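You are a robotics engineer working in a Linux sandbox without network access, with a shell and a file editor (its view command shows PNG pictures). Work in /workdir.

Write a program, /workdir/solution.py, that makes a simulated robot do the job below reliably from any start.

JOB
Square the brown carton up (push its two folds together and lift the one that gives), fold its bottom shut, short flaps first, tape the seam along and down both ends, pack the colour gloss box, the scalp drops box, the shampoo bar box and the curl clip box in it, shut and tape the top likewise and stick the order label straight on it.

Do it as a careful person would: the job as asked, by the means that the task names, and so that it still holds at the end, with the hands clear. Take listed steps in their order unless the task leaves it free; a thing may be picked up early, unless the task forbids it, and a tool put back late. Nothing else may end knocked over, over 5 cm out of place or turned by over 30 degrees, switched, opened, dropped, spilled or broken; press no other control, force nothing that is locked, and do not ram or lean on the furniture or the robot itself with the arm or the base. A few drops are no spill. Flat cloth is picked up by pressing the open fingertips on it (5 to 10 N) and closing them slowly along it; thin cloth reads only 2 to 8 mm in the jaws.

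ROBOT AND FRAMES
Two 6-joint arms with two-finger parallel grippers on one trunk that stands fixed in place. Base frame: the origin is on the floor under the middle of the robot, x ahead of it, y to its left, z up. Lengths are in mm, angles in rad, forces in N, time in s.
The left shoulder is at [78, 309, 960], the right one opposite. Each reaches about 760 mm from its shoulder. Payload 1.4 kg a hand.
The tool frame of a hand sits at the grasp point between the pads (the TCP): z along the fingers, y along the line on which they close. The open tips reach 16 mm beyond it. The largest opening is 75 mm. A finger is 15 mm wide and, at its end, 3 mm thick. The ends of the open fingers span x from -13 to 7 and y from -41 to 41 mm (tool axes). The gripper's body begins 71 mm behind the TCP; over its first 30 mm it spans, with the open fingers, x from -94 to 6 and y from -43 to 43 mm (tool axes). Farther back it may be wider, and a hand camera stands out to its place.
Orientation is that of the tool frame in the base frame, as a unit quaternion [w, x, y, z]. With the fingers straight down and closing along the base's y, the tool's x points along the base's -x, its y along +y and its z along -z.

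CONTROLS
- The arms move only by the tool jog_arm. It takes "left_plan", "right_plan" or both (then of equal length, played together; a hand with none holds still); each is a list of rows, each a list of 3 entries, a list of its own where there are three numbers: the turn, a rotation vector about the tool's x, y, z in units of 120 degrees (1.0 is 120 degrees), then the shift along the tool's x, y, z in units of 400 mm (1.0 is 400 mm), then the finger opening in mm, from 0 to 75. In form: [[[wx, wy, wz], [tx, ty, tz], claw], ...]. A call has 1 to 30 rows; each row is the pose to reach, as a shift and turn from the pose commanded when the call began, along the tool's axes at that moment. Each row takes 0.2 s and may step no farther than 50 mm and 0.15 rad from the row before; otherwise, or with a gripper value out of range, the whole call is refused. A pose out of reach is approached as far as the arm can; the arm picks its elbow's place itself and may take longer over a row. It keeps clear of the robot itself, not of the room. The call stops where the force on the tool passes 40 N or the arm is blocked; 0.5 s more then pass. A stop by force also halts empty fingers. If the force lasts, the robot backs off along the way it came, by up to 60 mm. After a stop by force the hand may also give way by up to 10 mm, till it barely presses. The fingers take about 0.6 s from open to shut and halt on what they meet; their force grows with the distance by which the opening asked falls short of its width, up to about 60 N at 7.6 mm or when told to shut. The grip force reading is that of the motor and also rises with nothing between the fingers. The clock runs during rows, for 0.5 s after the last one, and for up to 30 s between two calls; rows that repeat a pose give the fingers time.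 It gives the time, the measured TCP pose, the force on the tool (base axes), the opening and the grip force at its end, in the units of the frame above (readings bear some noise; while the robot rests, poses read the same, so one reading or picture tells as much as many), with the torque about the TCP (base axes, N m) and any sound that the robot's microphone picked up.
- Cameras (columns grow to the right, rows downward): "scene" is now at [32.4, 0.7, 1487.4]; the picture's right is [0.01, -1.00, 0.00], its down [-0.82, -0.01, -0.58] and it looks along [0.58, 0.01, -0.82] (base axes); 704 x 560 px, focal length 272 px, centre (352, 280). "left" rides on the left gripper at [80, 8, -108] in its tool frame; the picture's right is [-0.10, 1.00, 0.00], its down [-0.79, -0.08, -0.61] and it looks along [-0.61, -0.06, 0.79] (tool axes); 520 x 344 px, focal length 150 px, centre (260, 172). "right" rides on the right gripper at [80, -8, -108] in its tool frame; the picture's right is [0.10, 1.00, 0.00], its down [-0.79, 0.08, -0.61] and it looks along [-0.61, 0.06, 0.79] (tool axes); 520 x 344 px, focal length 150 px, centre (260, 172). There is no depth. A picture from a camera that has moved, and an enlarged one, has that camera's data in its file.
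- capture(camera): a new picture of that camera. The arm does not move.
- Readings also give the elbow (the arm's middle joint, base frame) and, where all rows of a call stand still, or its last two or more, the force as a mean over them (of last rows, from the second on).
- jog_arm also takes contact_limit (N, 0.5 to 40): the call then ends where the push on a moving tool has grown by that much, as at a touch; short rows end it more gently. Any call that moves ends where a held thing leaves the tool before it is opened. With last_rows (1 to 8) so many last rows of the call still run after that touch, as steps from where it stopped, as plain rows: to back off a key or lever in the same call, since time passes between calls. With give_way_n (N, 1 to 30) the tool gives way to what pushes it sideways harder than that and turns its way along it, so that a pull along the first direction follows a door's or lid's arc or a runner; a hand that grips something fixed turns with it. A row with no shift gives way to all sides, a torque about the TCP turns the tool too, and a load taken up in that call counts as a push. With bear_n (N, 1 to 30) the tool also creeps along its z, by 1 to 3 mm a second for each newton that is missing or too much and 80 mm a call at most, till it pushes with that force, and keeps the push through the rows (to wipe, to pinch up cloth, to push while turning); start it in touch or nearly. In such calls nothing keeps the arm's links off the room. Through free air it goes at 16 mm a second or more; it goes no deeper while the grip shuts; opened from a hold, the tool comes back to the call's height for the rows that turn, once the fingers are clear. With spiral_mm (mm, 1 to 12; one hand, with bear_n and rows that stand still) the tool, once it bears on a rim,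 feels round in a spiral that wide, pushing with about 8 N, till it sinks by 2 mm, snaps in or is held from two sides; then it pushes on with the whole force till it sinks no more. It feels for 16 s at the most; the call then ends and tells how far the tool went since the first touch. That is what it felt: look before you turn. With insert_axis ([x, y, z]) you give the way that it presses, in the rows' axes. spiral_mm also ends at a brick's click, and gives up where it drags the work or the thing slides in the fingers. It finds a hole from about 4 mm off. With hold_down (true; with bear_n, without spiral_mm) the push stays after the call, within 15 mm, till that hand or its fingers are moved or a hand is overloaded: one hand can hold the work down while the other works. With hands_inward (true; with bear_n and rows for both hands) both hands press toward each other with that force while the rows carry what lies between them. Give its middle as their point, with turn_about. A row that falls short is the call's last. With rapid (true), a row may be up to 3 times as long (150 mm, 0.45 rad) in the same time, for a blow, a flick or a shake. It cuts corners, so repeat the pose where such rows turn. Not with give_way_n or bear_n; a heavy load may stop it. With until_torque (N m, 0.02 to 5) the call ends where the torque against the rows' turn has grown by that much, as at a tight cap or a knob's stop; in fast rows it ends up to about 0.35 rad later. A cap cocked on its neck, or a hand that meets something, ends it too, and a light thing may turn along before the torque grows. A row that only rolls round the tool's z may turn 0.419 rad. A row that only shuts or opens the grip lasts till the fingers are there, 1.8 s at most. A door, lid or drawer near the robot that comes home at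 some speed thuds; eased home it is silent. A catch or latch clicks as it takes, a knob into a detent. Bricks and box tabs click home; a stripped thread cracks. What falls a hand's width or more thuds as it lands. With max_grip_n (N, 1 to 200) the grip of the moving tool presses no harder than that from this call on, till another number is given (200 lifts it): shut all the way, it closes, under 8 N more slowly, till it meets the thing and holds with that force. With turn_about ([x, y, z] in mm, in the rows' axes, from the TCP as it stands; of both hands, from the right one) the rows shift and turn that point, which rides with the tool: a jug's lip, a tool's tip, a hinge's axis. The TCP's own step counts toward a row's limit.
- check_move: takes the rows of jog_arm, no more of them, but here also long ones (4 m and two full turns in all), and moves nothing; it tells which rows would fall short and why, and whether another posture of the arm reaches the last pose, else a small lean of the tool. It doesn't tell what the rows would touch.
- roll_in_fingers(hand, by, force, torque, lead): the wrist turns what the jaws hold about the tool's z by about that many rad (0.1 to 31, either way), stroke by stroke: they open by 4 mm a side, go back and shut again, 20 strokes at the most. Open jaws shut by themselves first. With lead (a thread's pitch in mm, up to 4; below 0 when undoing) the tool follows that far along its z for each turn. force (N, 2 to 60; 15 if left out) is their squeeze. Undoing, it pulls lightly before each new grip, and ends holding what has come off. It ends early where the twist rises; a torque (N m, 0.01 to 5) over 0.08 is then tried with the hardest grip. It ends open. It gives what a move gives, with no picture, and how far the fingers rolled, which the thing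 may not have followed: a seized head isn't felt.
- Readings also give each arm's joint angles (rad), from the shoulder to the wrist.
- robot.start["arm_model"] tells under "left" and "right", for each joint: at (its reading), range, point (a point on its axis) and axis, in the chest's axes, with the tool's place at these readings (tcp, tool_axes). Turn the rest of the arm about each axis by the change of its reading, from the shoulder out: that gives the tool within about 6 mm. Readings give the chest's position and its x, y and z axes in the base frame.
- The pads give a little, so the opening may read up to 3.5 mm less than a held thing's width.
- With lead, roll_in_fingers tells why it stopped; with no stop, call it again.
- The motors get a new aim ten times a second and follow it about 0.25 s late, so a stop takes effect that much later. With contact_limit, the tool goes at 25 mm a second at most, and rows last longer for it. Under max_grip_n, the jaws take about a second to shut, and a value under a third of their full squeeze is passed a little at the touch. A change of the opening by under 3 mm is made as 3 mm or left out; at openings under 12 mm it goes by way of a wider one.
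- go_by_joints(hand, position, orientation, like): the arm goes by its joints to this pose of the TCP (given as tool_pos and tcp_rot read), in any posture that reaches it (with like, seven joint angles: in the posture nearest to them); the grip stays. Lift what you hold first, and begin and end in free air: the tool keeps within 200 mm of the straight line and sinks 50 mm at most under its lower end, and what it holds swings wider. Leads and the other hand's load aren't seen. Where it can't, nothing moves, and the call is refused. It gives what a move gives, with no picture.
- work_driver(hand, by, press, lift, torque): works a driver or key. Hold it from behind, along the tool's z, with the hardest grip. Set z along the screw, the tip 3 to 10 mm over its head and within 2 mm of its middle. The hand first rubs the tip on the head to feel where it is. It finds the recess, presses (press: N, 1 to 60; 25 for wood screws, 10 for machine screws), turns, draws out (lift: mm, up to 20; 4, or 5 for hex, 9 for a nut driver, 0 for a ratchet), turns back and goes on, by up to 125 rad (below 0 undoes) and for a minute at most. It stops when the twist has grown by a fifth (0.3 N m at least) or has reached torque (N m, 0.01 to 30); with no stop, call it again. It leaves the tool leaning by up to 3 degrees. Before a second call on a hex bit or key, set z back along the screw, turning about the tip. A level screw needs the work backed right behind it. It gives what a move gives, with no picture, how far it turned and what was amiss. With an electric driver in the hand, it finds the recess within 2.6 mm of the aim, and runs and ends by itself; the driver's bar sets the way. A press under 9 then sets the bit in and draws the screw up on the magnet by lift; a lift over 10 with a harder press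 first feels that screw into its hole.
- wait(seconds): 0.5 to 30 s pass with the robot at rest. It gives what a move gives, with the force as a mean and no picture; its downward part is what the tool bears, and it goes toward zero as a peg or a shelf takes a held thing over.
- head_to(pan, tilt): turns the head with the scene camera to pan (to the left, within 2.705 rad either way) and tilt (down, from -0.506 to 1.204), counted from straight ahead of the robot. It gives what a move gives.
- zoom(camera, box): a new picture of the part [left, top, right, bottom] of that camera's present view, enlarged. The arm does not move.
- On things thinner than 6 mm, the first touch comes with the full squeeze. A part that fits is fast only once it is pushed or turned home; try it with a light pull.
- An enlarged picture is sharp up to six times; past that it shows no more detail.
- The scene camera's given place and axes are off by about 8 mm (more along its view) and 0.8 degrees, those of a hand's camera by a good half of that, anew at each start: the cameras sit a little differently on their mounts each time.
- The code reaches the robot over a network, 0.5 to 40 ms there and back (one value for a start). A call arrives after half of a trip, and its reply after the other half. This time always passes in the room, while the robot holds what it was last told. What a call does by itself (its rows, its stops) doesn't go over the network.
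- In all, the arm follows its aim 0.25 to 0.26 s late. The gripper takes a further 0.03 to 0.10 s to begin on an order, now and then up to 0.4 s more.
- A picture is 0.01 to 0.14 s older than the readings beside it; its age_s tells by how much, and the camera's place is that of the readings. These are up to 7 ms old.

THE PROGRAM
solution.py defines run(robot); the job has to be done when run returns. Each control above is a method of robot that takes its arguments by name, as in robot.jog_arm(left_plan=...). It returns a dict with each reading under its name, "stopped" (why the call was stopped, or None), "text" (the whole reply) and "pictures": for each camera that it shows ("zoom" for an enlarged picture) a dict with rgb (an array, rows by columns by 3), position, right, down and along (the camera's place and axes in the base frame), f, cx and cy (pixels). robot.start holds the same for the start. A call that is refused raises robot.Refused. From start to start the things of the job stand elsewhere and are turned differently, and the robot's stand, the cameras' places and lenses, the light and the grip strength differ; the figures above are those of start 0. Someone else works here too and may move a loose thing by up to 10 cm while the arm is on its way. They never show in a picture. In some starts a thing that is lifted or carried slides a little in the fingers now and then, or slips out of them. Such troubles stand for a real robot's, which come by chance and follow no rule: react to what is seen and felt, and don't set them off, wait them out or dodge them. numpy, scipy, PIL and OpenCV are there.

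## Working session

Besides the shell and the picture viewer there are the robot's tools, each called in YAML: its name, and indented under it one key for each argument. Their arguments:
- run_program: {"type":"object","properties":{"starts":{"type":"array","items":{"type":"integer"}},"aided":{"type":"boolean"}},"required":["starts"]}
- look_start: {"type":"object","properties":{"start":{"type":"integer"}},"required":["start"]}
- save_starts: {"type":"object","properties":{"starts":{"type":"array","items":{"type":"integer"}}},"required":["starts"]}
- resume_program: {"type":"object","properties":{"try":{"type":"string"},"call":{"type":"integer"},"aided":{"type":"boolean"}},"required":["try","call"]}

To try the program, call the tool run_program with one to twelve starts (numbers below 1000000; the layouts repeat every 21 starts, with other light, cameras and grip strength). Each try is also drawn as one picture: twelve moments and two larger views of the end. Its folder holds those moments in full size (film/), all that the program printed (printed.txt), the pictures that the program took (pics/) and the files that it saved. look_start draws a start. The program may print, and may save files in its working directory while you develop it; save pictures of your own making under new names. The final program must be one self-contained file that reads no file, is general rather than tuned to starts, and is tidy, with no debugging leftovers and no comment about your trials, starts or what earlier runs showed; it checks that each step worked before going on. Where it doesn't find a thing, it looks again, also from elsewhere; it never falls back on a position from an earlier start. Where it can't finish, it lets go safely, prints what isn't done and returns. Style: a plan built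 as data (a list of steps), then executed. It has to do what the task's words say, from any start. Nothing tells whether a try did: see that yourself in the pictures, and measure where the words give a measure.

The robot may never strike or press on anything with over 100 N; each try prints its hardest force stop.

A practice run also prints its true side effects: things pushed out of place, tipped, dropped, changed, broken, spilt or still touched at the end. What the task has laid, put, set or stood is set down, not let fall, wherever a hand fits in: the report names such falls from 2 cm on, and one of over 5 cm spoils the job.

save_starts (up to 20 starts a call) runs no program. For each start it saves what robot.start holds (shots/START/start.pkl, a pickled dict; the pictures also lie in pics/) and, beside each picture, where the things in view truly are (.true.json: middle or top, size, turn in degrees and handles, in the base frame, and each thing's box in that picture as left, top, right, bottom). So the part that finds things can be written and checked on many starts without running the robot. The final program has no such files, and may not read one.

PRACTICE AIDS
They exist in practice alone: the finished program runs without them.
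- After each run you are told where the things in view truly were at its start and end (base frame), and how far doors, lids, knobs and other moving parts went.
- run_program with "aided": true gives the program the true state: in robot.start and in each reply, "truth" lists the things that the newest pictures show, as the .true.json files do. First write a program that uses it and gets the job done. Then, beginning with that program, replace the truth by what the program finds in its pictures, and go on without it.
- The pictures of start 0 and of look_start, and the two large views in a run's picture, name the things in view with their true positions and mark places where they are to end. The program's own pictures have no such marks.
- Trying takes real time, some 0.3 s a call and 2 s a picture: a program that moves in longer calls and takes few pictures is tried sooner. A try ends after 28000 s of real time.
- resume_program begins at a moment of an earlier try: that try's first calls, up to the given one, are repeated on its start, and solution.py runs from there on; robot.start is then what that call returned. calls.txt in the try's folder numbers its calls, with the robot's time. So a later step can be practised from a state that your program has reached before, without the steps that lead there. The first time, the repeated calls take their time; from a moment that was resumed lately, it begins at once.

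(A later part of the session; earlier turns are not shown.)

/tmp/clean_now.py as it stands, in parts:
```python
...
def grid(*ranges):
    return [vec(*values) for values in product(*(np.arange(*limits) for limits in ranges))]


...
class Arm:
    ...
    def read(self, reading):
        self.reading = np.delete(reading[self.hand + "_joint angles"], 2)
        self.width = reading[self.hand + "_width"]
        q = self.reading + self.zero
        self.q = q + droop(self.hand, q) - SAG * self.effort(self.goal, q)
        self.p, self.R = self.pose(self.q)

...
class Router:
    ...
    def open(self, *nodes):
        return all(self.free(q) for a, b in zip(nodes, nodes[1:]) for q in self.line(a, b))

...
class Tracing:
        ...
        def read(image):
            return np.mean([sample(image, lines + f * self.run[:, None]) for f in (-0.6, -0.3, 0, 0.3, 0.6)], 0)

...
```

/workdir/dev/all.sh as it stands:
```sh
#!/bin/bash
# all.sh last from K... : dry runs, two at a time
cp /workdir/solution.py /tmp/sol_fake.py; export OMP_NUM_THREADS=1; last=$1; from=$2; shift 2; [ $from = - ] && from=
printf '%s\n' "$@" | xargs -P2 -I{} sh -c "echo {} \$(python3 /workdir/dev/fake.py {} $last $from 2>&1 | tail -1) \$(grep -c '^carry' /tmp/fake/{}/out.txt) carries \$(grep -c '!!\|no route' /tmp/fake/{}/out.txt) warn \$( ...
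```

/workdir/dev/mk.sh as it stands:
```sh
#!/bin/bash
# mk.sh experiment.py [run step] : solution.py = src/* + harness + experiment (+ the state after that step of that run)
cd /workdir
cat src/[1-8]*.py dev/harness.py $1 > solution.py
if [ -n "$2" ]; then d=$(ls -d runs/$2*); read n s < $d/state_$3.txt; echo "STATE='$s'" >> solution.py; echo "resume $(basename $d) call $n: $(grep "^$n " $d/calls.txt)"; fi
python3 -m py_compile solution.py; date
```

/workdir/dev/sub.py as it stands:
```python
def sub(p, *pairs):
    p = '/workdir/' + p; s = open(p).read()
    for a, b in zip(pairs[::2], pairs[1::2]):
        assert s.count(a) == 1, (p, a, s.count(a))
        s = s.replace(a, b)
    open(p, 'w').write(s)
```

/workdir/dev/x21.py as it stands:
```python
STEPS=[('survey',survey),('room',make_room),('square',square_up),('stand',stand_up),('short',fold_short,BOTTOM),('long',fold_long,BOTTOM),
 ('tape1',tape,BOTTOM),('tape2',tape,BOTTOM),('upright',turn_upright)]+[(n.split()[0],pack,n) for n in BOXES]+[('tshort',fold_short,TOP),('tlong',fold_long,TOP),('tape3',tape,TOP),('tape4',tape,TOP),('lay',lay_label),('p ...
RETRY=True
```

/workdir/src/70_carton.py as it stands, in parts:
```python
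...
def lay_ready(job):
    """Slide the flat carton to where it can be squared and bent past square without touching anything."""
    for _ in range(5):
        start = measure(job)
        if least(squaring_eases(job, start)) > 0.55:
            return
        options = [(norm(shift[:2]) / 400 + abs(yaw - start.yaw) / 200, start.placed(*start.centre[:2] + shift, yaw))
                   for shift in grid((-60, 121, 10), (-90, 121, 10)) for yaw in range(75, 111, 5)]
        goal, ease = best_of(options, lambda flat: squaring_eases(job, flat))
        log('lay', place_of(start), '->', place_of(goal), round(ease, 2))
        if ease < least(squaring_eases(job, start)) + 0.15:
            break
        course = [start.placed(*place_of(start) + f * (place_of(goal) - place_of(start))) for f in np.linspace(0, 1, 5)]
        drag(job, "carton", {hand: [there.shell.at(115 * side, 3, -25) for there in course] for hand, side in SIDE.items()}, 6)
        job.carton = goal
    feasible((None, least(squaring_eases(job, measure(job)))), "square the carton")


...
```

```bash
cd /workdir && python3 dev/clean.py /tmp/clean_now.py && diff dev/sol_110.py /tmp/clean_now.py
```

```text
undefined set()
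unused {None, '__init__', '__post_init__', '_'}
edges {'eye'}
2877 lines; longest 166
4a5
> from collections import Counter
1284c1285
<         self.taped = set()
---
>         self.taped, self.missed_strokes, self.fumbles = set(), 0, Counter()
1609,1610c1610,1614
< def way_down(job, thing):
<     """The shifts from its place through which a thing comes down to it; into the carton, well off the flap at the nearer end."""
---
> def way_down(job, thing, way):
>     """The waypoints on which a thing comes down to just over its place, where this waypoint has it.
> 
>     Into the carton it passes well off the flap at the nearer end. Then it keeps to that end, and the hand steep, till the camera is past the other flap.
>     """
1613c1617
<         return [55 * EZ, 6 * EZ]
---
>         return [way.moved(55 * EZ), way.moved(6 * EZ)]
1615,1616c1619,1622
<     inward = 14 * np.sign(carton.along @ (carton.centre - thing.centre)) * carton.along
<     return [inward + (rim + above) * EZ for above in (FLAP + 14, FLAP / 2, -12)] + [6 * EZ]
---
>     inward = np.sign(carton.along @ (carton.centre - thing.centre)) * carton.along
>     lean = np.degrees(np.arcsin(-way.R[:, 2] @ inward))
>     return [tip_at(way.tip + off * inward + (rim + above) * EZ, rot(np.cross(inward, EZ), max(lean - most, 0)) @ way.R, way.grip)
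>             for off, above, most in ((17, FLAP + 14, 42), (20, FLAP - 16, 37), (0, 18, 35), (0, -24, 33))] + [way.moved(6 * EZ)]
1620c1626
<     """How easily a hand takes or leaves a thing at this place, with the jaws so far open."""
---
>     """How easily a hand takes or leaves a thing at this place, with the jaws so far open, even if it came straight down."""
1622c1628,1630
<     yield from job.body.eases(hand, [(way.moved(shift), solids) for shift in (ZERO, *way_down(job, thing)[:-1])], job.carton.holds(thing))
---
>     *above, _ = way_down(job, thing, way)
>     stations = [way, *(station.moved(level(above[0].p - station.p)) for station in above)]
>     yield from job.body.eases(hand, [(station, solids) for station in stations], job.carton.holds(thing))
1647a1656
>     job.fumbles[name] += 1
1660c1669
<     del job.things[name]
---
>     del job.things[name], job.fumbles[name]
1701c1710
<     body, held, shifts = job.body, job.held, way_down(job, goal)
---
>     body, held = job.body, job.held
1703c1712
<     job.travel(exact=1, **{hand: held.at(goal).moved(shifts[0])})
---
>     job.travel(exact=1, **{hand: way_down(job, goal, held.at(goal))[0]})
1706,1707c1715,1717
<     for shift in shifts:
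<         body.move(**{hand: way.moved(shift)}, step=10, exact=2)
---
>     stations = way_down(job, goal, way)
>     for station in stations:
>         body.move(**{hand: station}, step=10, exact=2)
1709c1719
<         if arm.miss()[0] > (25 if held.name == GUN else 14):
---
>         if arm.miss()[0] > (25 if held.name == GUN else 18):
1720c1730
<     body.move(**{hand: [free.moved(shift) for shift in shifts[-2::-1]]}, step=15)
---
>     body.move(**{hand: [replace(station, grip=free.grip) for station in stations[-2::-1]]}, step=15)
1731c1741
<         yield from (4 * ease for ease in job.body.eases(held.hand, [(held.at(goal).moved(shift), solids) for shift in way_down(job, goal)], True))
---
>         yield from (4 * ease for ease in job.body.eases(held.hand, [(way, solids) for way in way_down(job, goal, held.at(goal))], True))
1750c1760
<     courses = {h: [*points, points[-1] + (points[-1] - points[0]) * 10 / max(norm(points[-1] - points[0]), 12)] for h, points in courses.items()}
---
>     courses = {h: [*points, points[-1] + (points[-1] - points[0]) * 10 / max(norm(points[-1] - points[0]), 26)] for h, points in courses.items()}
1788a1799,1832
> def lay_flat(job, name):
>     """A box that has fallen may lean on another or stand on end: sweep a finger through where its tint shows, too high to touch it if it lies flat."""
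>     thing, others = job.things[name], job.solids(name, "table")
>     places = kind_for(name, thing).guesses(round_about(thing.centre, 160), clear_picture(job, [thing], 500))
> 
>     def checks(option):
>         spot, toward = option
>         here, *fallen = (standing(*(spot + far * toward)[:2], TABLE, azimuth(toward), (70, 60, 30)) for far in (0, 50, 100))
>         yield (job.on_table(fallen) - min(job.on_table([here]), 30)) / 20 + 0.7
>         yield clearance(fallen, others) / 60 + 0.3
>         yield gaps(np.array([(*spot + far * toward, 4) for far in range(-72, 41, 16)]), others).min() / 6
> 
>     spot, toward = feasible(best_of([(k + toward[0] / 10, (vec(x, y, TABLE + thing.size[2] + 7), toward)) for k, (x, y, _) in enumerate(places)
>                                      for toward in map(heading, range(0, 360, 20))], checks), f"lay the {name} flat")
>     points, solids = (spot - 72 * toward, spot + 40 * toward), job.solids(name)
>     ways = [job.aim(lambda h, R: [(tip_at(point, R), solids) for point in points], {hand: downward(36)}) for hand in SIDE]
>     (hand, R), = feasible(max(ways, key=lambda pair: pair[1]), f"lay the {name} flat").items()
>     job.travel(**{hand: tip_at(points[0] + 80 * EZ, R)})
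>     job.body.move(**{hand: tip_at(points[0], R)}, step=12, exact=1)
>     job.body.move(**{hand: [tip_at(points[1], R), tip_at(points[1] + 80 * EZ, R)]}, step=5)
>     job.things[name] = thing.moved(level(points[1] - thing.centre))
> 
> 
> def find_box(job, name):
>     """Find a box; one that does not look as it should, or that a hand has twice failed to take, is laid flat first."""
>     with suppress(Failed):
>         find(job, name)
>         if job.fumbles[name] < 2:
>             return
>     with suppress(Failed):
>         lay_flat(job, name)
>     find(job, name)
> 
> 
1833c1877
<         find(job, name)
---
>         find_box(job, name)
1852c1896,1899
<     stands out, and so holds the left fold, while the right one pushes the right fold toward it and lifts it."""
---
>     stands out, and so holds the left fold, while the right one pushes the right fold toward it and lifts it.
> 
>     At the label's height the carton sweeps a wide strip, and it creeps away from the pinning hand.
>     """
1858a1906
>         self.swept = standing(*(left_fold - 135 * along + 11 * away)[:2], TABLE, flat.yaw, (2 * LENGTH, HEIGHT + 2 * FLAP, WIDTH))
1873a1922
>     yield clearance([job.things[LABEL]], [plan.swept]) / 10
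1881c1930
<     for _ in range(4):
---
>     for _ in range(5):
2437a2487,2488
> # How far beside the seam the roller is aimed, after so many strokes whose tape did not take.
> ASIDES = (0, -7, 7, -13, 13)
2489c2540,2541
<     axes, roller, force = np.column_stack([u, w, np.cross(u, w)]), on_seam(job.carton, along, above), ahead * d - down * EZ
---
>     axes, force = np.column_stack([u, w, np.cross(u, w)]), ahead * d - down * EZ
>     roller = on_seam(job.carton, along, above, ASIDES[job.missed_strokes % len(ASIDES)])
2506c2558
<     roll_on(job, [(-HALF + 19, 12, 100, 1, 6)] * 2, step=3)
---
>     roll_on(job, [(-HALF + 19, 12, 100, 0.5, 6)] * 2, step=3)
2519c2571
<     """See that tape lies on the right half of the seam, and well down the right end."""
---
>     """See that tape lies along the seam from its right end, after the second stroke all the way, and well down that end."""
2524,2525c2576,2578
<     across = np.cross(d, EZ)
<     if not shows_tape(job.eyes.look("scene", carton.centre, 400), [on_seam(carton, along) for along in range(-105, 16, 10)], across):
---
>     across, reach = np.cross(d, EZ), 100 if any((name, end) in job.taped for name in SHORT) else -10
>     if not shows_tape(job.eyes.look("scene", carton.centre, 400), [on_seam(carton, along) for along in range(-105, reach, 10)], across):
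>         job.missed_strokes += 1
2528a2582
>         job.missed_strokes += 1
2547c2601
<     roll_on(job, [(-74, 12, 100, 1.5, 6), (-32, 12, 80, 1.5, 6)], step=6, turn=3)
---
>     roll_on(job, [(-66, 12, 100, 0.5, 6), (-22, 12, 80, 0.5, 6)], step=6, turn=3)
2550,2551c2604,2605
<     roll_on(job, [(40, 12, 70, 1.5, 6)], step=8)
<     body.move(right=[rolling(job, 40, 12, 70), rolling(job, 40, 55, 70)], step=8)
---
>     roll_on(job, [(55, 12, 70, 0.3, 6)], step=8)
>     body.move(right=[rolling(job, 55, 12, 70), rolling(job, 55, 55, 70)], step=8)
2584c2638
<     find(job, name)
---
>     find_box(job, name)
2749c2803
< ATTEMPTS = 4
---
> ATTEMPTS = 6
```

```bash
cd /workdir && python3 - <<'E'
exec(open('/workdir/dev/sub.py').read())
sub('src/70_carton.py', "for shift in grid((-60, 121, 10), (-90, 121, 10)) for yaw in range(75, 111, 5)]", "for shift in grid((-60, 121, 5), (-90, 121, 15)) for yaw in range(70, 111, 5)]")
E
dev/mk.sh dev/x21.py; time dev/all.sh - - 17 2; grep -h "^lay" /tmp/fake/17/out.txt /tmp/fake/2/out.txt
```

```text
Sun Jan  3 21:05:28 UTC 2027
2 8 carries 3 warn == gunback done #822 t=1692.1 cpu=0.3
17 8 carries 2 warn == gunback done #923 t=1678.8 cpu=0.3
lay [ 420.1 -145.6   88.8] -> [ 420.1 -130.6   70. ] 0.86
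lay [ 410.6 -159.4   71.8] -> [ 425.6 -174.4   70. ] 0.96
real	2m29.743s
user	4m30.414s
sys	0m0.230s
```

```bash
cd /workdir && grep -h '!!\|no route\|Failed\|Error' /tmp/fake/17/out.txt /tmp/fake/2/out.txt; grep -h '^==' /tmp/fake/2/out.txt | head -40; python3 dev/clean.py && cp solution.py dev/sol_116.py && grep -n "log(\|tag=\|see(\|peek(\|truth" solution.py; python3 -c "import solution"; sed -n '/^def lay_flat/,/^def find_box/p' solution.py | head -5; grep -n "fumbles" solution.py
```

```text
  no route left [(16, 9), (0, 7)] 2 1 [1.05, 0.42, 2.46, -0.43, 1.71, -0.8] [1.23, 0.44, 2.53, -0.91, 2.57, -1.19]
  no route left [(0, 14), (1, 162)] 2 10 [1.23, 0.53, 1.8, -0.14, 2.11, -0.1] [-1.14, 0.23, 1.5, 1.41, 1.57, -0.1]
  no route left [(40, 15), (0, 13)] 2 2 [1.11, 0.53, 2.25, -0.32, 1.74, -0.76] [0.85, 0.5, 2.71, -1.46, 1.19, -1.44]
  no route left [(0, 14), (1, 162)] 2 10 [1.23, 0.54, 1.78, -0.12, 2.11, -0.1] [-1.13, 0.21, 1.52, 1.41, 1.57, -0.09]
  no route left [(0, 17), (1, 162)] 1 10 [1.25, 0.78, 1.76, -0.34, 2.13, -0.61] [-1.13, 0.21, 1.52, 1.41, 1.57, -0.09]
== room done #35 t=60.3 cpu=7.7
== square done #69 t=143.8 cpu=10.7
== stand done #79 t=165.6 cpu=10.2
== short done #130 t=249.1 cpu=4.9
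== long done #198 t=368.1 cpu=21.8
== tape1 done #276 t=534.5 cpu=4.7
== tape2 done #358 t=716.5 cpu=7.1
== upright done #387 t=768.8 cpu=6.4
== colour done #418 t=826.5 cpu=3.7
== scalp done #440 t=871.7 cpu=2.2
== shampoo done #463 t=916.8 cpu=1.7
== curl done #485 t=962.0 cpu=1.5
== tshort done #548 t=1068.7 cpu=7.1
== tlong done #633 t=1223.0 cpu=16.4
== tape3 done #679 t=1329.0 cpu=1.2
== tape4 done #762 t=1510.7 cpu=6.9
== lay done #786 t=1577.1 cpu=9.5
== press done #806 t=1665.5 cpu=1.5
== gunback done #822 t=1692.1 cpu=0.3
undefined set()
unused {None, '__init__', '_', '__post_init__'}
edges {'eye'}
2877 lines; longest 166
814:        logs = np.log(cv2.GaussianBlur(self.rgb.astype(np.float32), (0, 0), 0.7) + 25)
1016:    shade = h + 12 * np.log(v + 0.02)
def lay_flat(job, name):
    """A box that has fallen may lean on another or stand on end: sweep a finger through where its tint shows, too high to touch it if it lies flat."""
    thing, others = job.things[name], job.solids(name, "table")
    places = kind_for(name, thing).guesses(round_about(thing.centre, 160), clear_picture(job, [thing], 500))

1285:        self.taped, self.missed_strokes, self.fumbles = set(), 0, Counter()
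1656:    job.fumbles[name] += 1
1669:    del job.things[name], job.fumbles[name]
1826:        if job.fumbles[name] < 2:
```

run_program:
  starts: [121,122,123,124,125,126,127,128,129,130,131,132]

```text
start 121: the program ran to its end; ended at 2815 s after 1443 calls; force stops 3, the hardest at 40 N; side effects: none; picture: runs/116_start121/film.png
truly, at the start (base frame, mm): brown carton middle [429.0, -200.0, 742.0], turned -63.0 degrees; colour gloss box middle [436.0, 150.0, 758.0], turned -101.0 degrees; brown carton inside top [391.0, -219.0, 818.0], turned -63.0 degrees; scalp drops box middle [397.0, 64.0, 758.0], turned -117.0 degrees; shampoo bar box middle [360.0, -27.0, 755.0], turned -98.0 degrees; curl clip box middle [498.0, 15.0, 752.0], turned 91.0 degrees; order label middle [678.0, 37.0, 815.0], turned -95.0 degrees; brown carton left bottom flap middle [339.0, -206.0, 748.0], turned to 0.0 degrees (shut 90.0, open 0.0); brown carton front bottom flap middle [352.0, -239.0, 742.0], turned to 0.0 degrees (shut 90.0, open 0.0); brown carton left wall middle [413.0, -168.0, 748.0], turned to 2.0 degrees (shut 90.0, open 0.0); brown carton left top flap middle [486.0, -130.0, 748.0], turned to 0.0 degrees (shut 90.0, open 0.0); brown carton back bottom flap middle [421.0, -372.0, 751.0], turned to 0.0 degrees (shut 90.0, open 0.0); brown carton front top flap middle [505.0, -160.0, 742.0], turned to 0.0 degrees (shut 90.0, open 0.0); brown carton back wall middle [498.0, -333.0, 751.0], turned to 178.0 degrees (shut 90.0, open 0.0); brown carton back top flap middle [574.0, -293.0, 751.0], turned to 0.0 degrees (shut 90.0, open 0.0)
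truly, at the end (base frame, mm): brown carton middle [508.0, -115.0, 790.0], turned -74.0 degrees; colour gloss box middle [400.0, -117.0, 765.0], turned 20.0 degrees; brown carton inside top [434.0, -136.0, 748.0], turned -74.0 degrees; scalp drops box middle [448.0, -89.0, 765.0], turned 16.0 degrees; shampoo bar box middle [386.0, -93.0, 798.0], turned 15.0 degrees; curl clip box middle [448.0, -74.0, 796.0], turned -164.0 degrees; order label middle [463.0, -134.0, 840.0], turned -165.0 degrees; red tape gun middle [526.0, -588.0, 769.0], turned 9.0 degrees; brown carton right wall middle [466.0, -246.0, 790.0], turned to 87.8 degrees (shut 90.0, open 0.0); brown carton right top flap middle [454.0, -210.0, 832.0], turned to 92.8 degrees (shut 90.0, open 0.0); carton leaflet middle [824.0, -326.0, 873.0], turned -90.0 degrees
truly, parts that move: brown carton left bottom flap turns from 90 (shut) to 0 (open) degrees: 0 at the start, 0 to 154.5 on the way, 89.7 at the end; brown carton front bottom flap turns from 90 (shut) to 0 (open) degrees: 0 at the start, -1.3 to 90.3 on the way, 90 at the end; brown carton left wall turns from 90 (shut) to 0 (open) degrees: 2 at the start, 2 to 135 on the way, 87.8 at the end; brown carton left top flap turns from 90 (shut) to 0 (open) degrees: 0 at the start, 0 to 105.3 on the way, 89.9 at the end; brown carton back bottom flap turns from 90 (shut) to 0 (open) degrees: 0 at the start, -7.4 to 90.3 on the way, 90 at the end; brown carton front top flap turns from 90 (shut) to 0 (open) degrees: 0 at the start, -1.4 to 90.3 on the way, 90.2 at the end; brown carton back wall turns from 90 (shut) to 0 (open) degrees: 178 at the start, 45 to 178 on the way, 92.2 at the end; brown carton back top flap turns from 90 (shut) to 0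 (open) degrees: 0 at the start, -1.4 to 90.3 on the way, 90.2 at the end
The carton is packed, taped and labelled.

start 122: the program ran to its end; ended at 2614 s after 1335 calls; force stops 0; side effects: none; picture: runs/116_start122/film.png
truly, at the start (base frame, mm): brown carton middle [427.0, -69.0, 742.0], turned -91.0 degrees; colour gloss box middle [387.0, 365.0, 758.0], turned -97.0 degrees; brown carton inside top [385.0, -69.0, 818.0], turned -91.0 degrees; scalp drops box middle [458.0, 228.0, 758.0], turned -49.0 degrees; shampoo bar box middle [341.0, 110.0, 755.0], turned -88.0 degrees; curl clip box middle [484.0, 119.0, 752.0], turned -100.0 degrees; order label middle [624.0, 176.0, 815.0], turned -99.0 degrees; brown carton left bottom flap middle [345.0, -33.0, 748.0], turned to 0.0 degrees (shut 90.0, open 0.0); brown carton front bottom flap middle [340.0, -68.0, 742.0], turned to 0.0 degrees (shut 90.0, open 0.0); brown carton back bottom flap middle [338.0, -218.0, 751.0], turned to 0.0 degrees (shut 90.0, open 0.0); brown carton left wall middle [427.0, -34.0, 748.0], turned to 2.0 degrees (shut 90.0, open 0.0); brown carton back wall middle [424.0, -219.0, 751.0], turned to 178.0 degrees (shut 90.0, open 0.0); brown carton left top flap middle [510.0, -36.0, 748.0], turned to 0.0 degrees (shut 90.0, open 0.0); label feeder middle [649.0, 172.0, 777.0], turned -99.0 degrees; brown carton back top flap middle [510.0, -221.0, 751.0], turned to 0.0 degrees (shut 90.0, open 0.0)
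truly, at the end (base frame, mm): brown carton middle [492.0, -122.0, 790.0], turned -78.0 degrees; colour gloss box middle [381.0, -109.0, 765.0], turned 13.0 degrees; brown carton inside top [417.0, -138.0, 748.0], turned -78.0 degrees; scalp drops box middle [432.0, -92.0, 765.0], turned 12.0 degrees; shampoo bar box middle [368.0, -94.0, 798.0], turned 8.0 degrees; curl clip box middle [434.0, -76.0, 796.0], turned 13.0 degrees; order label middle [455.0, -141.0, 840.0], turned -167.0 degrees; red tape gun middle [449.0, -427.0, 769.0], turned 7.0 degrees
truly, parts that move: brown carton left bottom flap turns from 90 (shut) to 0 (open) degrees: 0 at the start, 0 to 152.2 on the way, 89.7 at the end; brown carton front bottom flap turns from 90 (shut) to 0 (open) degrees: 0 at the start, 0 to 90.4 on the way, 90 at the end; brown carton back bottom flap turns from 90 (shut) to 0 (open) degrees: 0 at the start, -8.5 to 90.4 on the way, 90 at the end; brown carton left wall turns from 90 (shut) to 0 (open) degrees: 2 at the start, 2 to 135 on the way, 87.5 at the end; brown carton back wall turns from 90 (shut) to 0 (open) degrees: 178 at the start, 45 to 178 on the way, 92.5 at the end; brown carton left top flap turns from 90 (shut) to 0 (open) degrees: 0 at the start, -1.8 to 105.2 on the way, 89.9 at the end; brown carton back top flap turns from 90 (shut) to 0 (open) degrees: 0 at the start, -0.9 to 90.3 on the way, 90.1 at the end; brown carton front top flap turns from 90 (shut) to 0 (open) degrees: 0 at the start, -0.6 to 90.5 on the way, 90.2 at the end
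The carton is packed, taped and labelled.

start 123: the program ran to its end; ended at 1168 s after 643 calls; force stops 0; side effects: none; picture: runs/116_start123/film.png
truly, at the start (base frame, mm): brown carton middle [459.0, -154.0, 742.0], turned -88.0 degrees; colour gloss box middle [697.0, 190.0, 758.0], turned -93.0 degrees; brown carton inside top [417.0, -155.0, 818.0], turned -88.0 degrees; scalp drops box middle [531.0, 243.0, 758.0], turned -144.0 degrees; shampoo bar box middle [568.0, 28.0, 755.0], turned -152.0 degrees; curl clip box middle [489.0, 149.0, 752.0], turned 90.0 degrees; order label middle [710.0, 61.0, 815.0], turned -98.0 degrees; brown carton left bottom flap middle [375.0, -122.0, 748.0], turned to 0.0 degrees (shut 90.0, open 0.0); brown carton front bottom flap middle [372.0, -157.0, 742.0], turned to 0.0 degrees (shut 90.0, open 0.0); brown carton back bottom flap middle [379.0, -307.0, 751.0], turned to 0.0 degrees (shut 90.0, open 0.0); brown carton left wall middle [457.0, -119.0, 748.0], turned to 2.0 degrees (shut 90.0, open 0.0); brown carton back wall middle [465.0, -303.0, 751.0], turned to 178.0 degrees (shut 90.0, open 0.0); brown carton left top flap middle [540.0, -115.0, 748.0], turned to 0.0 degrees (shut 90.0, open 0.0); brown carton front top flap middle [545.0, -150.0, 742.0], turned to 0.0 degrees (shut 90.0, open 0.0); brown carton back top flap middle [551.0, -300.0, 751.0], turned to 0.0 degrees (shut 90.0, open 0.0)
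truly, at the end (base frame, mm): brown carton middle [459.0, -154.0, 742.0], turned -88.0 degrees; colour gloss box middle [697.0, 190.0, 758.0], turned -93.0 degrees; brown carton inside top [417.0, -155.0, 818.0], turned -88.0 degrees; scalp drops box middle [531.0, 243.0, 758.0], turned -144.0 degrees; shampoo bar box middle [568.0, 28.0, 755.0], turned -152.0 degrees; curl clip box middle [489.0, 149.0, 752.0], turned 90.0 degrees; order label middle [710.0, 61.0, 815.0], turned -98.0 degrees; brown carton right bottom flap middle [384.0, -342.0, 744.0], turned to -0.0 degrees (shut 90.0, open 0.0); brown carton back bottom flap middle [379.0, -307.0, 751.0], turned to 0.0 degrees (shut 90.0, open 0.0)
truly, parts that move: brown carton left bottom flap turns from 90 (shut) to 0 (open) degrees: 0 at the start, 0 to 0 on the way, 0 at the end; brown carton front bottom flap turns from 90 (shut) to 0 (open) degrees: 0 at the start, 0 to 0 on the way, 0 at the end; brown carton back bottom flap turns from 90 (shut) to 0 (open) degrees: 0 at the start, 0 to 0 on the way, 0 at the end; brown carton left wall turns from 90 (shut) to 0 (open) degrees: 2 at the start, 2 to 2 on the way, 2 at the end; brown carton back wall turns from 90 (shut) to 0 (open) degrees: 178 at the start, 178 to 178 on the way, 178 at the end; brown carton left top flap turns from 90 (shut) to 0 (open) degrees: 0 at the start, 0 to 0 on the way, 0 at the end; brown carton front top flap turns from 90 (shut) to 0 (open) degrees: 0 at the start, 0 to 0 on the way, 0 at the end; brown carton back top flap turns from 90 (shut) to 0 (open) degrees: 0 at the start, 0 to 0 on the way, 0 at the end
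look the table over: the leaflet is not to be seen
look the table over: the leaflet is not to be seen
look the table over: the leaflet is not to be seen
look the table over: the leaflet is not to be seen
look the table over: the leaflet is not to be seen
look the table over: the leaflet is not to be seen
Not done: look the table over; make room for the carton; square the carton up; fold the bottom's short flaps; fold the bottom's long flaps; tape the bottom over one end; tape the bottom over the other end; turn the carton upright; pack the colour gloss box; pack the scalp drops box; pack the shampoo bar box; pack the curl clip box; fold the top's short flaps; fold the top's long flaps; tape the top over one end; tape the top over the other end; lay the label on the carton; press the label down; put the tape gun back.

start 124: the program ran to its end; ended at 2739 s after 1408 calls; force stops 0; side effects: none; picture: runs/116_start124/film.png
truly, at the start (base frame, mm): colour gloss box middle [444.0, 162.0, 758.0], turned 114.0 degrees; brown carton inside top [406.0, -217.0, 818.0], turned -106.0 degrees; scalp drops box middle [347.0, 36.0, 758.0], turned -90.0 degrees; shampoo bar box middle [356.0, -38.0, 755.0], turned -99.0 degrees; curl clip box middle [504.0, -33.0, 752.0], turned -116.0 degrees; order label middle [614.0, 75.0, 815.0], turned -78.0 degrees; brown carton back bottom flap middle [323.0, -350.0, 751.0], turned to 0.0 degrees (shut 90.0, open 0.0); brown carton front bottom flap middle [363.0, -205.0, 742.0], turned to 0.0 degrees (shut 90.0, open 0.0); brown carton left bottom flap middle [376.0, -172.0, 748.0], turned to 0.0 degrees (shut 90.0, open 0.0); brown carton back wall middle [406.0, -373.0, 751.0], turned to 178.0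 degrees (shut 90.0, open 0.0); brown carton left wall middle [456.0, -195.0, 748.0], turned to 2.0 degrees (shut 90.0, open 0.0); brown carton back top flap middle [489.0, -396.0, 751.0], turned to 0.0 degrees (shut 90.0, open 0.0); brown carton front top flap middle [529.0, -252.0, 742.0], turned to 0.0 degrees (shut 90.0, open 0.0); brown carton left top flap middle [535.0, -217.0, 748.0], turned to 0.0 degrees (shut 90.0, open 0.0); carton leaflet middle [733.0, -270.0, 873.0], turned -105.0 degrees; label feeder middle [639.0, 81.0, 777.0], turned -78.0 degrees
truly, at the end (base frame, mm): brown carton middle [443.0, -60.0, 790.0], turned -18.0 degrees; colour gloss box middle [376.0, -149.0, 765.0], turned -107.0 degrees; brown carton inside top [419.0, -133.0, 748.0], turned -18.0 degrees; scalp drops box middle [386.0, -94.0, 765.0], turned 71.0 degrees; shampoo bar box middle [354.0, -156.0, 798.0], turned 68.0 degrees; curl clip box middle [378.0, -87.0, 796.0], turned -109.0 degrees; order label middle [436.0, -122.0, 840.0], turned -108.0 degrees; red tape gun middle [503.0, -614.0, 769.0], turned -4.0 degrees; brown carton back wall middle [401.0, -208.0, 790.0], turned to 92.5 degrees (shut 90.0, open 0.0); carton leaflet middle [733.0, -270.0, 873.0], turned -105.0 degrees
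truly, parts that move: brown carton back bottom flap turns from 90 (shut) to 0 (open) degrees: 0 at the start, -9.7 to 90.4 on the way, 90 at the end; brown carton front bottom flap turns from 90 (shut) to 0 (open) degrees: 0 at the start, 0 to 90.4 on the way, 90 at the end; brown carton left bottom flap turns from 90 (shut) to 0 (open) degrees: 0 at the start, 0 to 153 on the way, 89.7 at the end; brown carton back wall turns from 90 (shut) to 0 (open) degrees: 178 at the start, 45 to 178 on the way, 92.5 at the end; brown carton left wall turns from 90 (shut) to 0 (open) degrees: 2 at the start, 2 to 135 on the way, 87.5 at the end; brown carton back top flap turns from 90 (shut) to 0 (open) degrees: 0 at the start, -1.2 to 90.3 on the way, 90.2 at the end; brown carton front top flap turns from 90 (shut) to 0 (open) degrees: 0 at the start, -0.5 to 90.6 on the way, 90.3 at the end; brown carton left top flap turns from 90 (shut) to 0 (open) degrees: 0 at the start, -12 to 105.1 on the way, 90 at the end
The carton is packed, taped and labelled.

start 125: the program ran to its end; ended at 2597 s after 1332 calls; force stops 1, the hardest at 40 N; side effects: none; picture: runs/116_start125/film.png
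truly, at the start (base frame, mm): colour gloss box middle [607.0, 288.0, 758.0], turned 67.0 degrees; brown carton inside top [449.0, -101.0, 818.0], turned -87.0 degrees; scalp drops box middle [439.0, 116.0, 758.0], turned -58.0 degrees; shampoo bar box middle [409.0, 302.0, 755.0], turned 130.0 degrees; curl clip box middle [590.0, 114.0, 752.0], turned -81.0 degrees; order label middle [700.0, 107.0, 815.0], turned -84.0 degrees; brown carton left bottom flap middle [407.0, -68.0, 748.0], turned to 0.0 degrees (shut 90.0, open 0.0); brown carton front bottom flap middle [405.0, -104.0, 742.0], turned to 0.0 degrees (shut 90.0, open 0.0); brown carton back bottom flap middle [412.0, -253.0, 751.0], turned to 0.0 degrees (shut 90.0, open 0.0); brown carton left wall middle [489.0, -64.0, 748.0], turned to 2.0 degrees (shut 90.0, open 0.0); brown carton back wall middle [498.0, -249.0, 751.0], turned to 178.0 degrees (shut 90.0, open 0.0); brown carton left top flap middle [572.0, -60.0, 748.0], turned to 0.0 degrees (shut 90.0, open 0.0); brown carton back top flap middle [585.0, -245.0, 751.0], turned to 0.0 degrees (shut 90.0, open 0.0)
truly, at the end (base frame, mm): brown carton middle [507.0, -100.0, 790.0], turned -72.0 degrees; colour gloss box middle [394.0, -104.0, 765.0], turned -161.0 degrees; brown carton inside top [434.0, -124.0, 748.0], turned -72.0 degrees; scalp drops box middle [442.0, -76.0, 765.0], turned 18.0 degrees; shampoo bar box middle [383.0, -79.0, 798.0], turned -164.0 degrees; curl clip box middle [446.0, -66.0, 796.0], turned 17.0 degrees; order label middle [468.0, -124.0, 840.0], turned -163.0 degrees; red tape gun middle [583.0, -479.0, 769.0], turned -2.0 degrees; brown carton right wall middle [469.0, -233.0, 790.0], turned to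 87.4 degrees (shut 90.0, open 0.0); brown carton right top flap middle [456.0, -198.0, 833.0], turned to 92.4 degrees (shut 90.0, open 0.0); brown carton back top flap middle [399.0, -142.0, 838.0], turned to 90.2 degrees (shut 90.0, open 0.0); brown carton back wall middle [363.0, -154.0, 790.0], turned to 92.6 degrees (shut 90.0, open 0.0); brown carton back bottom flap middle [399.0, -142.0, 742.0], turned to 90.0 degrees (shut 90.0, open 0.0); brown carton front top flap middle [470.0, -112.0, 838.0], turned to 90.3 degrees (shut 90.0, open 0.0); brown carton front bottom flap middle [470.0, -112.0, 742.0], turned to 90.0 degrees (shut 90.0, open 0.0); carton leaflet middle [871.0, -224.0, 873.0], turned -91.0 degrees
truly, parts that move: brown carton left bottom flap turns from 90 (shut) to 0 (open) degrees: 0 at the start, 0 to 151.7 on the way, 89.7 at the end; brown carton front bottom flap turns from 90 (shut) to 0 (open) degrees: 0 at the start, 0 to 90.4 on the way, 90 at the end; brown carton back bottom flap turns from 90 (shut) to 0 (open) degrees: 0 at the start, -9.3 to 90.3 on the way, 90 at the end; brown carton left wall turns from 90 (shut) to 0 (open) degrees: 2 at the start, 2 to 135 on the way, 87.4 at the end; brown carton back wall turns from 90 (shut) to 0 (open) degrees: 178 at the start, 45 to 178 on the way, 92.6 at the end; brown carton left top flap turns from 90 (shut) to 0 (open) degrees: 0 at the start, -6.3 to 105.3 on the way, 90 at the end; brown carton back top flap turns from 90 (shut) to 0 (open) degrees: 0 at the start, -1.1 to 90.3 on the way, 90.2 at the end; brown carton front top flap turns from 90 (shut) to 0 (open) degrees: 0 at the start, -0.7 to 90.5 on the way, 90.3 at the end
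The carton is packed, taped and labelled.

start 126: the program ran to its end; ended at 2985 s after 1543 calls; force stops 0; side effects: none; picture: runs/116_start126/film.png
truly, at the start (base frame, mm): brown carton middle [491.0, -202.0, 742.0], turned -85.0 degrees; colour gloss box middle [469.0, 212.0, 758.0], turned -174.0 degrees; brown carton inside top [450.0, -205.0, 818.0], turned -85.0 degrees; scalp drops box middle [612.0, 56.0, 758.0], turned 120.0 degrees; shampoo bar box middle [480.0, 15.0, 755.0], turned 3.0 degrees; curl clip box middle [655.0, -87.0, 752.0], turned 7.0 degrees; order label middle [744.0, 87.0, 815.0], turned -78.0 degrees; brown carton left bottom flap middle [406.0, -174.0, 748.0], turned to 0.0 degrees (shut 90.0, open 0.0); brown carton front bottom flap middle [405.0, -209.0, 742.0], turned to 0.0 degrees (shut 90.0, open 0.0); brown carton left wall middle [488.0, -167.0, 748.0], turned to 2.0 degrees (shut 90.0, open 0.0); brown carton back bottom flap middle [418.0, -359.0, 751.0], turned to 0.0 degrees (shut 90.0, open 0.0); brown carton back wall middle [504.0, -351.0, 751.0], turned to 178.0 degrees (shut 90.0, open 0.0); brown carton left top flap middle [571.0, -160.0, 748.0], turned to 0.0 degrees (shut 90.0, open 0.0); brown carton front top flap middle [577.0, -195.0, 742.0], turned to 0.0 degrees (shut 90.0, open 0.0); brown carton back top flap middle [590.0, -344.0, 751.0], turned to 0.0 degrees (shut 90.0, open 0.0)
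truly, at the end (base frame, mm): brown carton middle [553.0, -42.0, 790.0], turned -37.0 degrees; colour gloss box middle [458.0, -103.0, 765.0], turned 53.0 degrees; scalp drops box middle [488.0, -56.0, 765.0], turned -129.0 degrees; shampoo bar box middle [441.0, -99.0, 798.0], turned -127.0 degrees; curl clip box middle [477.0, -45.0, 796.0], turned -129.0 degrees; order label middle [531.0, -78.0, 840.0], turned -128.0 degrees; red tape gun middle [578.0, -532.0, 769.0], turned 3.0 degrees; brown carton right wall middle [597.0, -172.0, 790.0], turned to 88.0 degrees (shut 90.0, open 0.0); carton leaflet middle [892.0, -369.0, 873.0], turned -83.0 degrees; brown carton back wall middle [464.0, -167.0, 790.0], turned to 92.0 degrees (shut 90.0, open 0.0); brown carton right top flap middle [566.0, -150.0, 834.0], turned to 90.4 degrees (shut 90.0, open 0.0); brown carton back top flap middle [487.0, -136.0, 838.0], turned to 90.0 degrees (shut 90.0, open 0.0); brown carton back bottom flap middle [487.0, -136.0, 742.0], turned to 90.0 degrees (shut 90.0, open 0.0)
truly, parts that move: brown carton left bottom flap turns from 90 (shut) to 0 (open) degrees: 0 at the start, -0.4 to 156.9 on the way, 89.7 at the end; brown carton front bottom flap turns from 90 (shut) to 0 (open) degrees: 0 at the start, -2 to 90.4 on the way, 90 at the end; brown carton left wall turns from 90 (shut) to 0 (open) degrees: 2 at the start, 2 to 97.8 on the way, 88 at the end; brown carton back bottom flap turns from 90 (shut) to 0 (open) degrees: 0 at the start, -9 to 90.2 on the way, 90 at the end; brown carton back wall turns from 90 (shut) to 0 (open) degrees: 178 at the start, 45 to 178 on the way, 92 at the end; brown carton left top flap turns from 90 (shut) to 0 (open) degrees: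 0 at the start, -4.8 to 105.3 on the way, 89.8 at the end; brown carton front top flap turns from 90 (shut) to 0 (open) degrees: 0 at the start, -0.8 to 90.4 on the way, 90.2 at the end; brown carton back top flap turns from 90 (shut) to 0 (open) degrees: 0 at the start, -2.7 to 90.2 on the way, 90 at the end
lay the label on the carton: the label is still on the feeder
The carton is packed, taped and labelled.

start 127: the program ran to its end; ended at 2797 s after 1424 calls; force stops 0; side effects: none; picture: runs/116_start127/film.png
truly, at the start (base frame, mm): brown carton middle [368.0, -78.0, 742.0], turned -67.0 degrees; colour gloss box middle [536.0, 215.0, 758.0], turned 168.0 degrees; brown carton inside top [329.0, -95.0, 818.0], turned -67.0 degrees; scalp drops box middle [351.0, 220.0, 758.0], turned -94.0 degrees; shampoo bar box middle [425.0, 141.0, 755.0], turned 177.0 degrees; curl clip box middle [337.0, 329.0, 752.0], turned 73.0 degrees; order label middle [635.0, 172.0, 815.0], turned -84.0 degrees; brown carton left wall middle [354.0, -46.0, 748.0], turned to 2.0 degrees (shut 90.0, open 0.0); brown carton left bottom flap middle [278.0, -79.0, 748.0], turned to 0.0 degrees (shut 90.0, open 0.0); brown carton front bottom flap middle [289.0, -113.0, 742.0], turned to 0.0 degrees (shut 90.0, open 0.0); brown carton left top flap middle [429.0, -13.0, 748.0], turned to 0.0 degrees (shut 90.0, open 0.0); brown carton front top flap middle [447.0, -44.0, 742.0], turned to 0.0 degrees (shut 90.0, open 0.0); brown carton back wall middle [428.0, -216.0, 751.0], turned to 178.0 degrees (shut 90.0, open 0.0); brown carton back bottom flap middle [348.0, -250.0, 751.0], turned to 0.0 degrees (shut 90.0, open 0.0); brown carton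 back top flap middle [507.0, -181.0, 751.0], turned to 0.0 degrees (shut 90.0, open 0.0); red tape gun middle [486.0, -404.0, 769.0], turned 18.0 degrees
truly, at the end (base frame, mm): brown carton middle [514.0, -126.0, 790.0], turned -78.0 degrees; colour gloss box middle [399.0, -117.0, 765.0], turned -166.0 degrees; brown carton inside top [439.0, -142.0, 748.0], turned -78.0 degrees; scalp drops box middle [456.0, -94.0, 765.0], turned 10.0 degrees; shampoo bar box middle [393.0, -99.0, 798.0], turned 12.0 degrees; curl clip box middle [458.0, -85.0, 796.0], turned -170.0 degrees; order label middle [408.0, -155.0, 840.0], turned -167.0 degrees; red tape gun middle [473.0, -410.0, 769.0], turned 18.0 degrees; brown carton right wall middle [462.0, -255.0, 790.0], turned to 87.4 degrees (shut 90.0, open 0.0); brown carton right top flap middle [453.0, -218.0, 830.0], turned to 96.8 degrees (shut 90.0, open 0.0); brown carton back top flap middle [402.0, -156.0, 838.0], turned to 90.2 degrees (shut 90.0, open 0.0); brown carton back wall middle [365.0, -164.0, 790.0], turned to 92.6 degrees (shut 90.0, open 0.0); brown carton back bottom flap middle [402.0, -156.0, 742.0], turned to 90.0 degrees (shut 90.0, open 0.0); brown carton front top flap middle [477.0, -134.0, 838.0], turned to 90.2 degrees (shut 90.0, open 0.0); brown carton front bottom flap middle [477.0, -134.0, 742.0], turned to 90.0 degrees (shut 90.0, open 0.0); brown carton left top flap middle [426.0, -72.0, 834.0], turned to 89.9 degrees (shut 90.0, open 0.0)
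truly, parts that move: brown carton left wall turns from 90 (shut) to 0 (open) degrees: 2 at the start, 2 to 135 on the way, 87.4 at the end; brown carton left bottom flap turns from 90 (shut) to 0 (open) degrees: 0 at the start, 0 to 157.3 on the way, 89.7 at the end; brown carton front bottom flap turns from 90 (shut) to 0 (open) degrees: 0 at the start, -2.2 to 90.4 on the way, 90 at the end; brown carton left top flap turns from 90 (shut) to 0 (open) degrees: 0 at the start, -2.6 to 105.2 on the way, 89.9 at the end; brown carton front top flap turns from 90 (shut) to 0 (open) degrees: 0 at the start, -0.5 to 90.5 on the way, 90.2 at the end; brown carton back wall turns from 90 (shut) to 0 (open) degrees: 178 at the start, 45 to 178 on the way, 92.6 at the end; brown carton back bottom flap turns from 90 (shut) to 0 (open) degrees: 0 at the start, -10.7 to 90.4 on the way, 90 at the end; brown carton back top flap turns from 90 (shut) to 0 (open) degrees: 0 at the start, -4.8 to 90.3 on the way, 90.2 at the end
pack the shampoo bar box: the fingers do not get round the shampoo bar box
The carton is packed, taped and labelled.

start 128: the program ran to its end; ended at 2567 s after 1292 calls; force stops 0; side effects: none; picture: runs/116_start128/film.png
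truly, at the start (base frame, mm): colour gloss box middle [455.0, 114.0, 758.0], turned 17.0 degrees; brown carton inside top [401.0, -78.0, 818.0], turned -108.0 degrees; scalp drops box middle [368.0, 259.0, 758.0], turned 26.0 degrees; shampoo bar box middle [314.0, 108.0, 755.0], turned -84.0 degrees; curl clip box middle [550.0, 255.0, 752.0], turned 34.0 degrees; order label middle [617.0, 116.0, 815.0], turned -85.0 degrees; brown carton front bottom flap middle [359.0, -64.0, 742.0], turned to 0.0 degrees (shut 90.0, open 0.0); brown carton left bottom flap middle [374.0, -32.0, 748.0], turned to 0.0 degrees (shut 90.0, open 0.0); brown carton back bottom flap middle [312.0, -206.0, 751.0], turned to 0.0 degrees (shut 90.0, open 0.0); brown carton left wall middle [452.0, -57.0, 748.0], turned to 2.0 degrees (shut 90.0, open 0.0); brown carton back wall middle [394.0, -233.0, 751.0], turned to 178.0 degrees (shut 90.0, open 0.0); brown carton left top flap middle [530.0, -83.0, 748.0], turned to 0.0 degrees (shut 90.0, open 0.0); brown carton front top flap middle [523.0, -118.0, 742.0], turned to 0.0 degrees (shut 90.0, open 0.0); brown carton back top flap middle [476.0, -260.0, 751.0], turned to 0.0 degrees (shut 90.0, open 0.0); label feeder middle [643.0, 118.0, 777.0], turned -85.0 degrees
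truly, at the end (base frame, mm): brown carton middle [478.0, -147.0, 790.0], turned -81.0 degrees; colour gloss box middle [363.0, -126.0, 765.0], turned -171.0 degrees; brown carton inside top [403.0, -159.0, 748.0], turned -81.0 degrees; scalp drops box middle [420.0, -108.0, 765.0], turned -172.0 degrees; shampoo bar box middle [358.0, -111.0, 798.0], turned 8.0 degrees; curl clip box middle [426.0, -98.0, 796.0], turned -173.0 degrees; order label middle [369.0, -157.0, 840.0], turned 8.0 degrees; red tape gun middle [456.0, -487.0, 769.0], turned -2.0 degrees; brown carton right wall middle [420.0, -273.0, 790.0], turned to 87.4 degrees (shut 90.0, open 0.0); brown carton right top flap middle [413.0, -235.0, 832.0], turned to 93.4 degrees (shut 90.0, open 0.0); brown carton back top flap middle [365.0, -171.0, 838.0], turned to 90.3 degrees (shut 90.0, open 0.0); brown carton back wall middle [328.0, -177.0, 790.0], turned to 92.6 degrees (shut 90.0, open 0.0); brown carton back bottom flap middle [365.0, -171.0, 742.0], turned to 90.0 degrees (shut 90.0, open 0.0); brown carton front top flap middle [441.0, -153.0, 838.0], turned to 90.2 degrees (shut 90.0, open 0.0); brown carton front bottom flap middle [441.0, -153.0, 742.0], turned to 90.0 degrees (shut 90.0, open 0.0); brown carton left top flap middle [393.0, -89.0, 834.0], turned to 89.9 degrees (shut 90.0, open 0.0)
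truly, parts that move: brown carton front bottom flap turns from 90 (shut) to 0 (open) degrees: 0 at the start, -1 to 90.4 on the way, 90 at the end; brown carton left bottom flap turns from 90 (shut) to 0 (open) degrees: 0 at the start, 0 to 152.6 on the way, 89.7 at the end; brown carton back bottom flap turns from 90 (shut) to 0 (open) degrees: 0 at the start, -8.7 to 90.3 on the way, 90 at the end; brown carton left wall turns from 90 (shut) to 0 (open) degrees: 2 at the start, 2 to 135 on the way, 87.4 at the end; brown carton back wall turns from 90 (shut) to 0 (open) degrees: 178 at the start, 45 to 178 on the way, 92.6 at the end; brown carton left top flap turns from 90 (shut) to 0 (open) degrees: 0 at the start, -6.6 to 105.3 on the way, 89.9 at the end; brown carton front top flap turns from 90 (shut) to 0 (open) degrees: 0 at the start, -0.7 to 90.5 on the way, 90.2 at the end; brown carton back top flap turns from 90 (shut) to 0 (open) degrees: 0 at the start, -3.6 to 90.3 on the way, 90.3 at the end
The carton is packed, taped and labelled.

start 129: the program ran to its end; ended at 2655 s after 1351 calls; force stops 0; side effects: none; picture: runs/116_start129/film.png
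truly, at the start (base frame, mm): brown carton middle [495.0, -185.0, 742.0], turned -103.0 degrees; colour gloss box middle [488.0, 277.0, 758.0], turned 65.0 degrees; brown carton inside top [454.0, -175.0, 818.0], turned -103.0 degrees; scalp drops box middle [476.0, 134.0, 758.0], turned -114.0 degrees; shampoo bar box middle [467.0, 16.0, 755.0], turned -26.0 degrees; curl clip box middle [562.0, 51.0, 752.0], turned 84.0 degrees; order label middle [680.0, 132.0, 815.0], turned -98.0 degrees; brown carton front bottom flap middle [411.0, -165.0, 742.0], turned to 0.0 degrees (shut 90.0, open 0.0); brown carton left bottom flap middle [422.0, -132.0, 748.0], turned to 0.0 degrees (shut 90.0, open 0.0); brown carton back bottom flap middle [377.0, -311.0, 751.0], turned to 0.0 degrees (shut 90.0, open 0.0); brown carton left wall middle [503.0, -151.0, 748.0], turned to 2.0 degrees (shut 90.0, open 0.0); brown carton back wall middle [461.0, -331.0, 751.0], turned to 178.0 degrees (shut 90.0, open 0.0); brown carton left top flap middle [583.0, -169.0, 748.0], turned to 0.0 degrees (shut 90.0, open 0.0); brown carton back top flap middle [545.0, -351.0, 751.0], turned to 0.0 degrees (shut 90.0, open 0.0)
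truly, at the end (base frame, mm): brown carton middle [499.0, -108.0, 790.0], turned -72.0 degrees; colour gloss box middle [384.0, -109.0, 765.0], turned -162.0 degrees; brown carton inside top [426.0, -132.0, 748.0], turned -72.0 degrees; scalp drops box middle [434.0, -82.0, 765.0], turned 19.0 degrees; shampoo bar box middle [374.0, -90.0, 798.0], turned -165.0 degrees; curl clip box middle [434.0, -74.0, 796.0], turned -161.0 degrees; order label middle [464.0, -129.0, 840.0], turned -161.0 degrees; red tape gun middle [565.0, -547.0, 769.0], turned 20.0 degrees; brown carton right wall middle [462.0, -241.0, 790.0], turned to 87.4 degrees (shut 90.0, open 0.0); brown carton right top flap middle [449.0, -206.0, 832.0], turned to 92.7 degrees (shut 90.0, open 0.0)
truly, parts that move: brown carton front bottom flap turns from 90 (shut) to 0 (open) degrees: 0 at the start, -0.1 to 90.4 on the way, 90 at the end; brown carton left bottom flap turns from 90 (shut) to 0 (open) degrees: 0 at the start, -0.1 to 158 on the way, 89.7 at the end; brown carton back bottom flap turns from 90 (shut) to 0 (open) degrees: 0 at the start, -8.7 to 90.3 on the way, 90 at the end; brown carton left wall turns from 90 (shut) to 0 (open) degrees: 2 at the start, 2 to 135 on the way, 87.4 at the end; brown carton back wall turns from 90 (shut) to 0 (open) degrees: 178 at the start, 45 to 178 on the way, 92.6 at the end; brown carton left top flap turns from 90 (shut) to 0 (open) degrees: 0 at the start, -10.8 to 105.2 on the way, 90 at the end; brown carton back top flap turns from 90 (shut) to 0 (open) degrees: 0 at the start, -4.7 to 90.3 on the way, 90.1 at the end; brown carton front top flap turns from 90 (shut) to 0 (open) degrees: 0 at the start, -2.1 to 90.5 on the way, 90.3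 at the end
The carton is packed, taped and labelled.

start 130: the program ran to its end; ended at 2887 s after 1483 calls; force stops 0; side effects: none; picture: runs/116_start130/film.png
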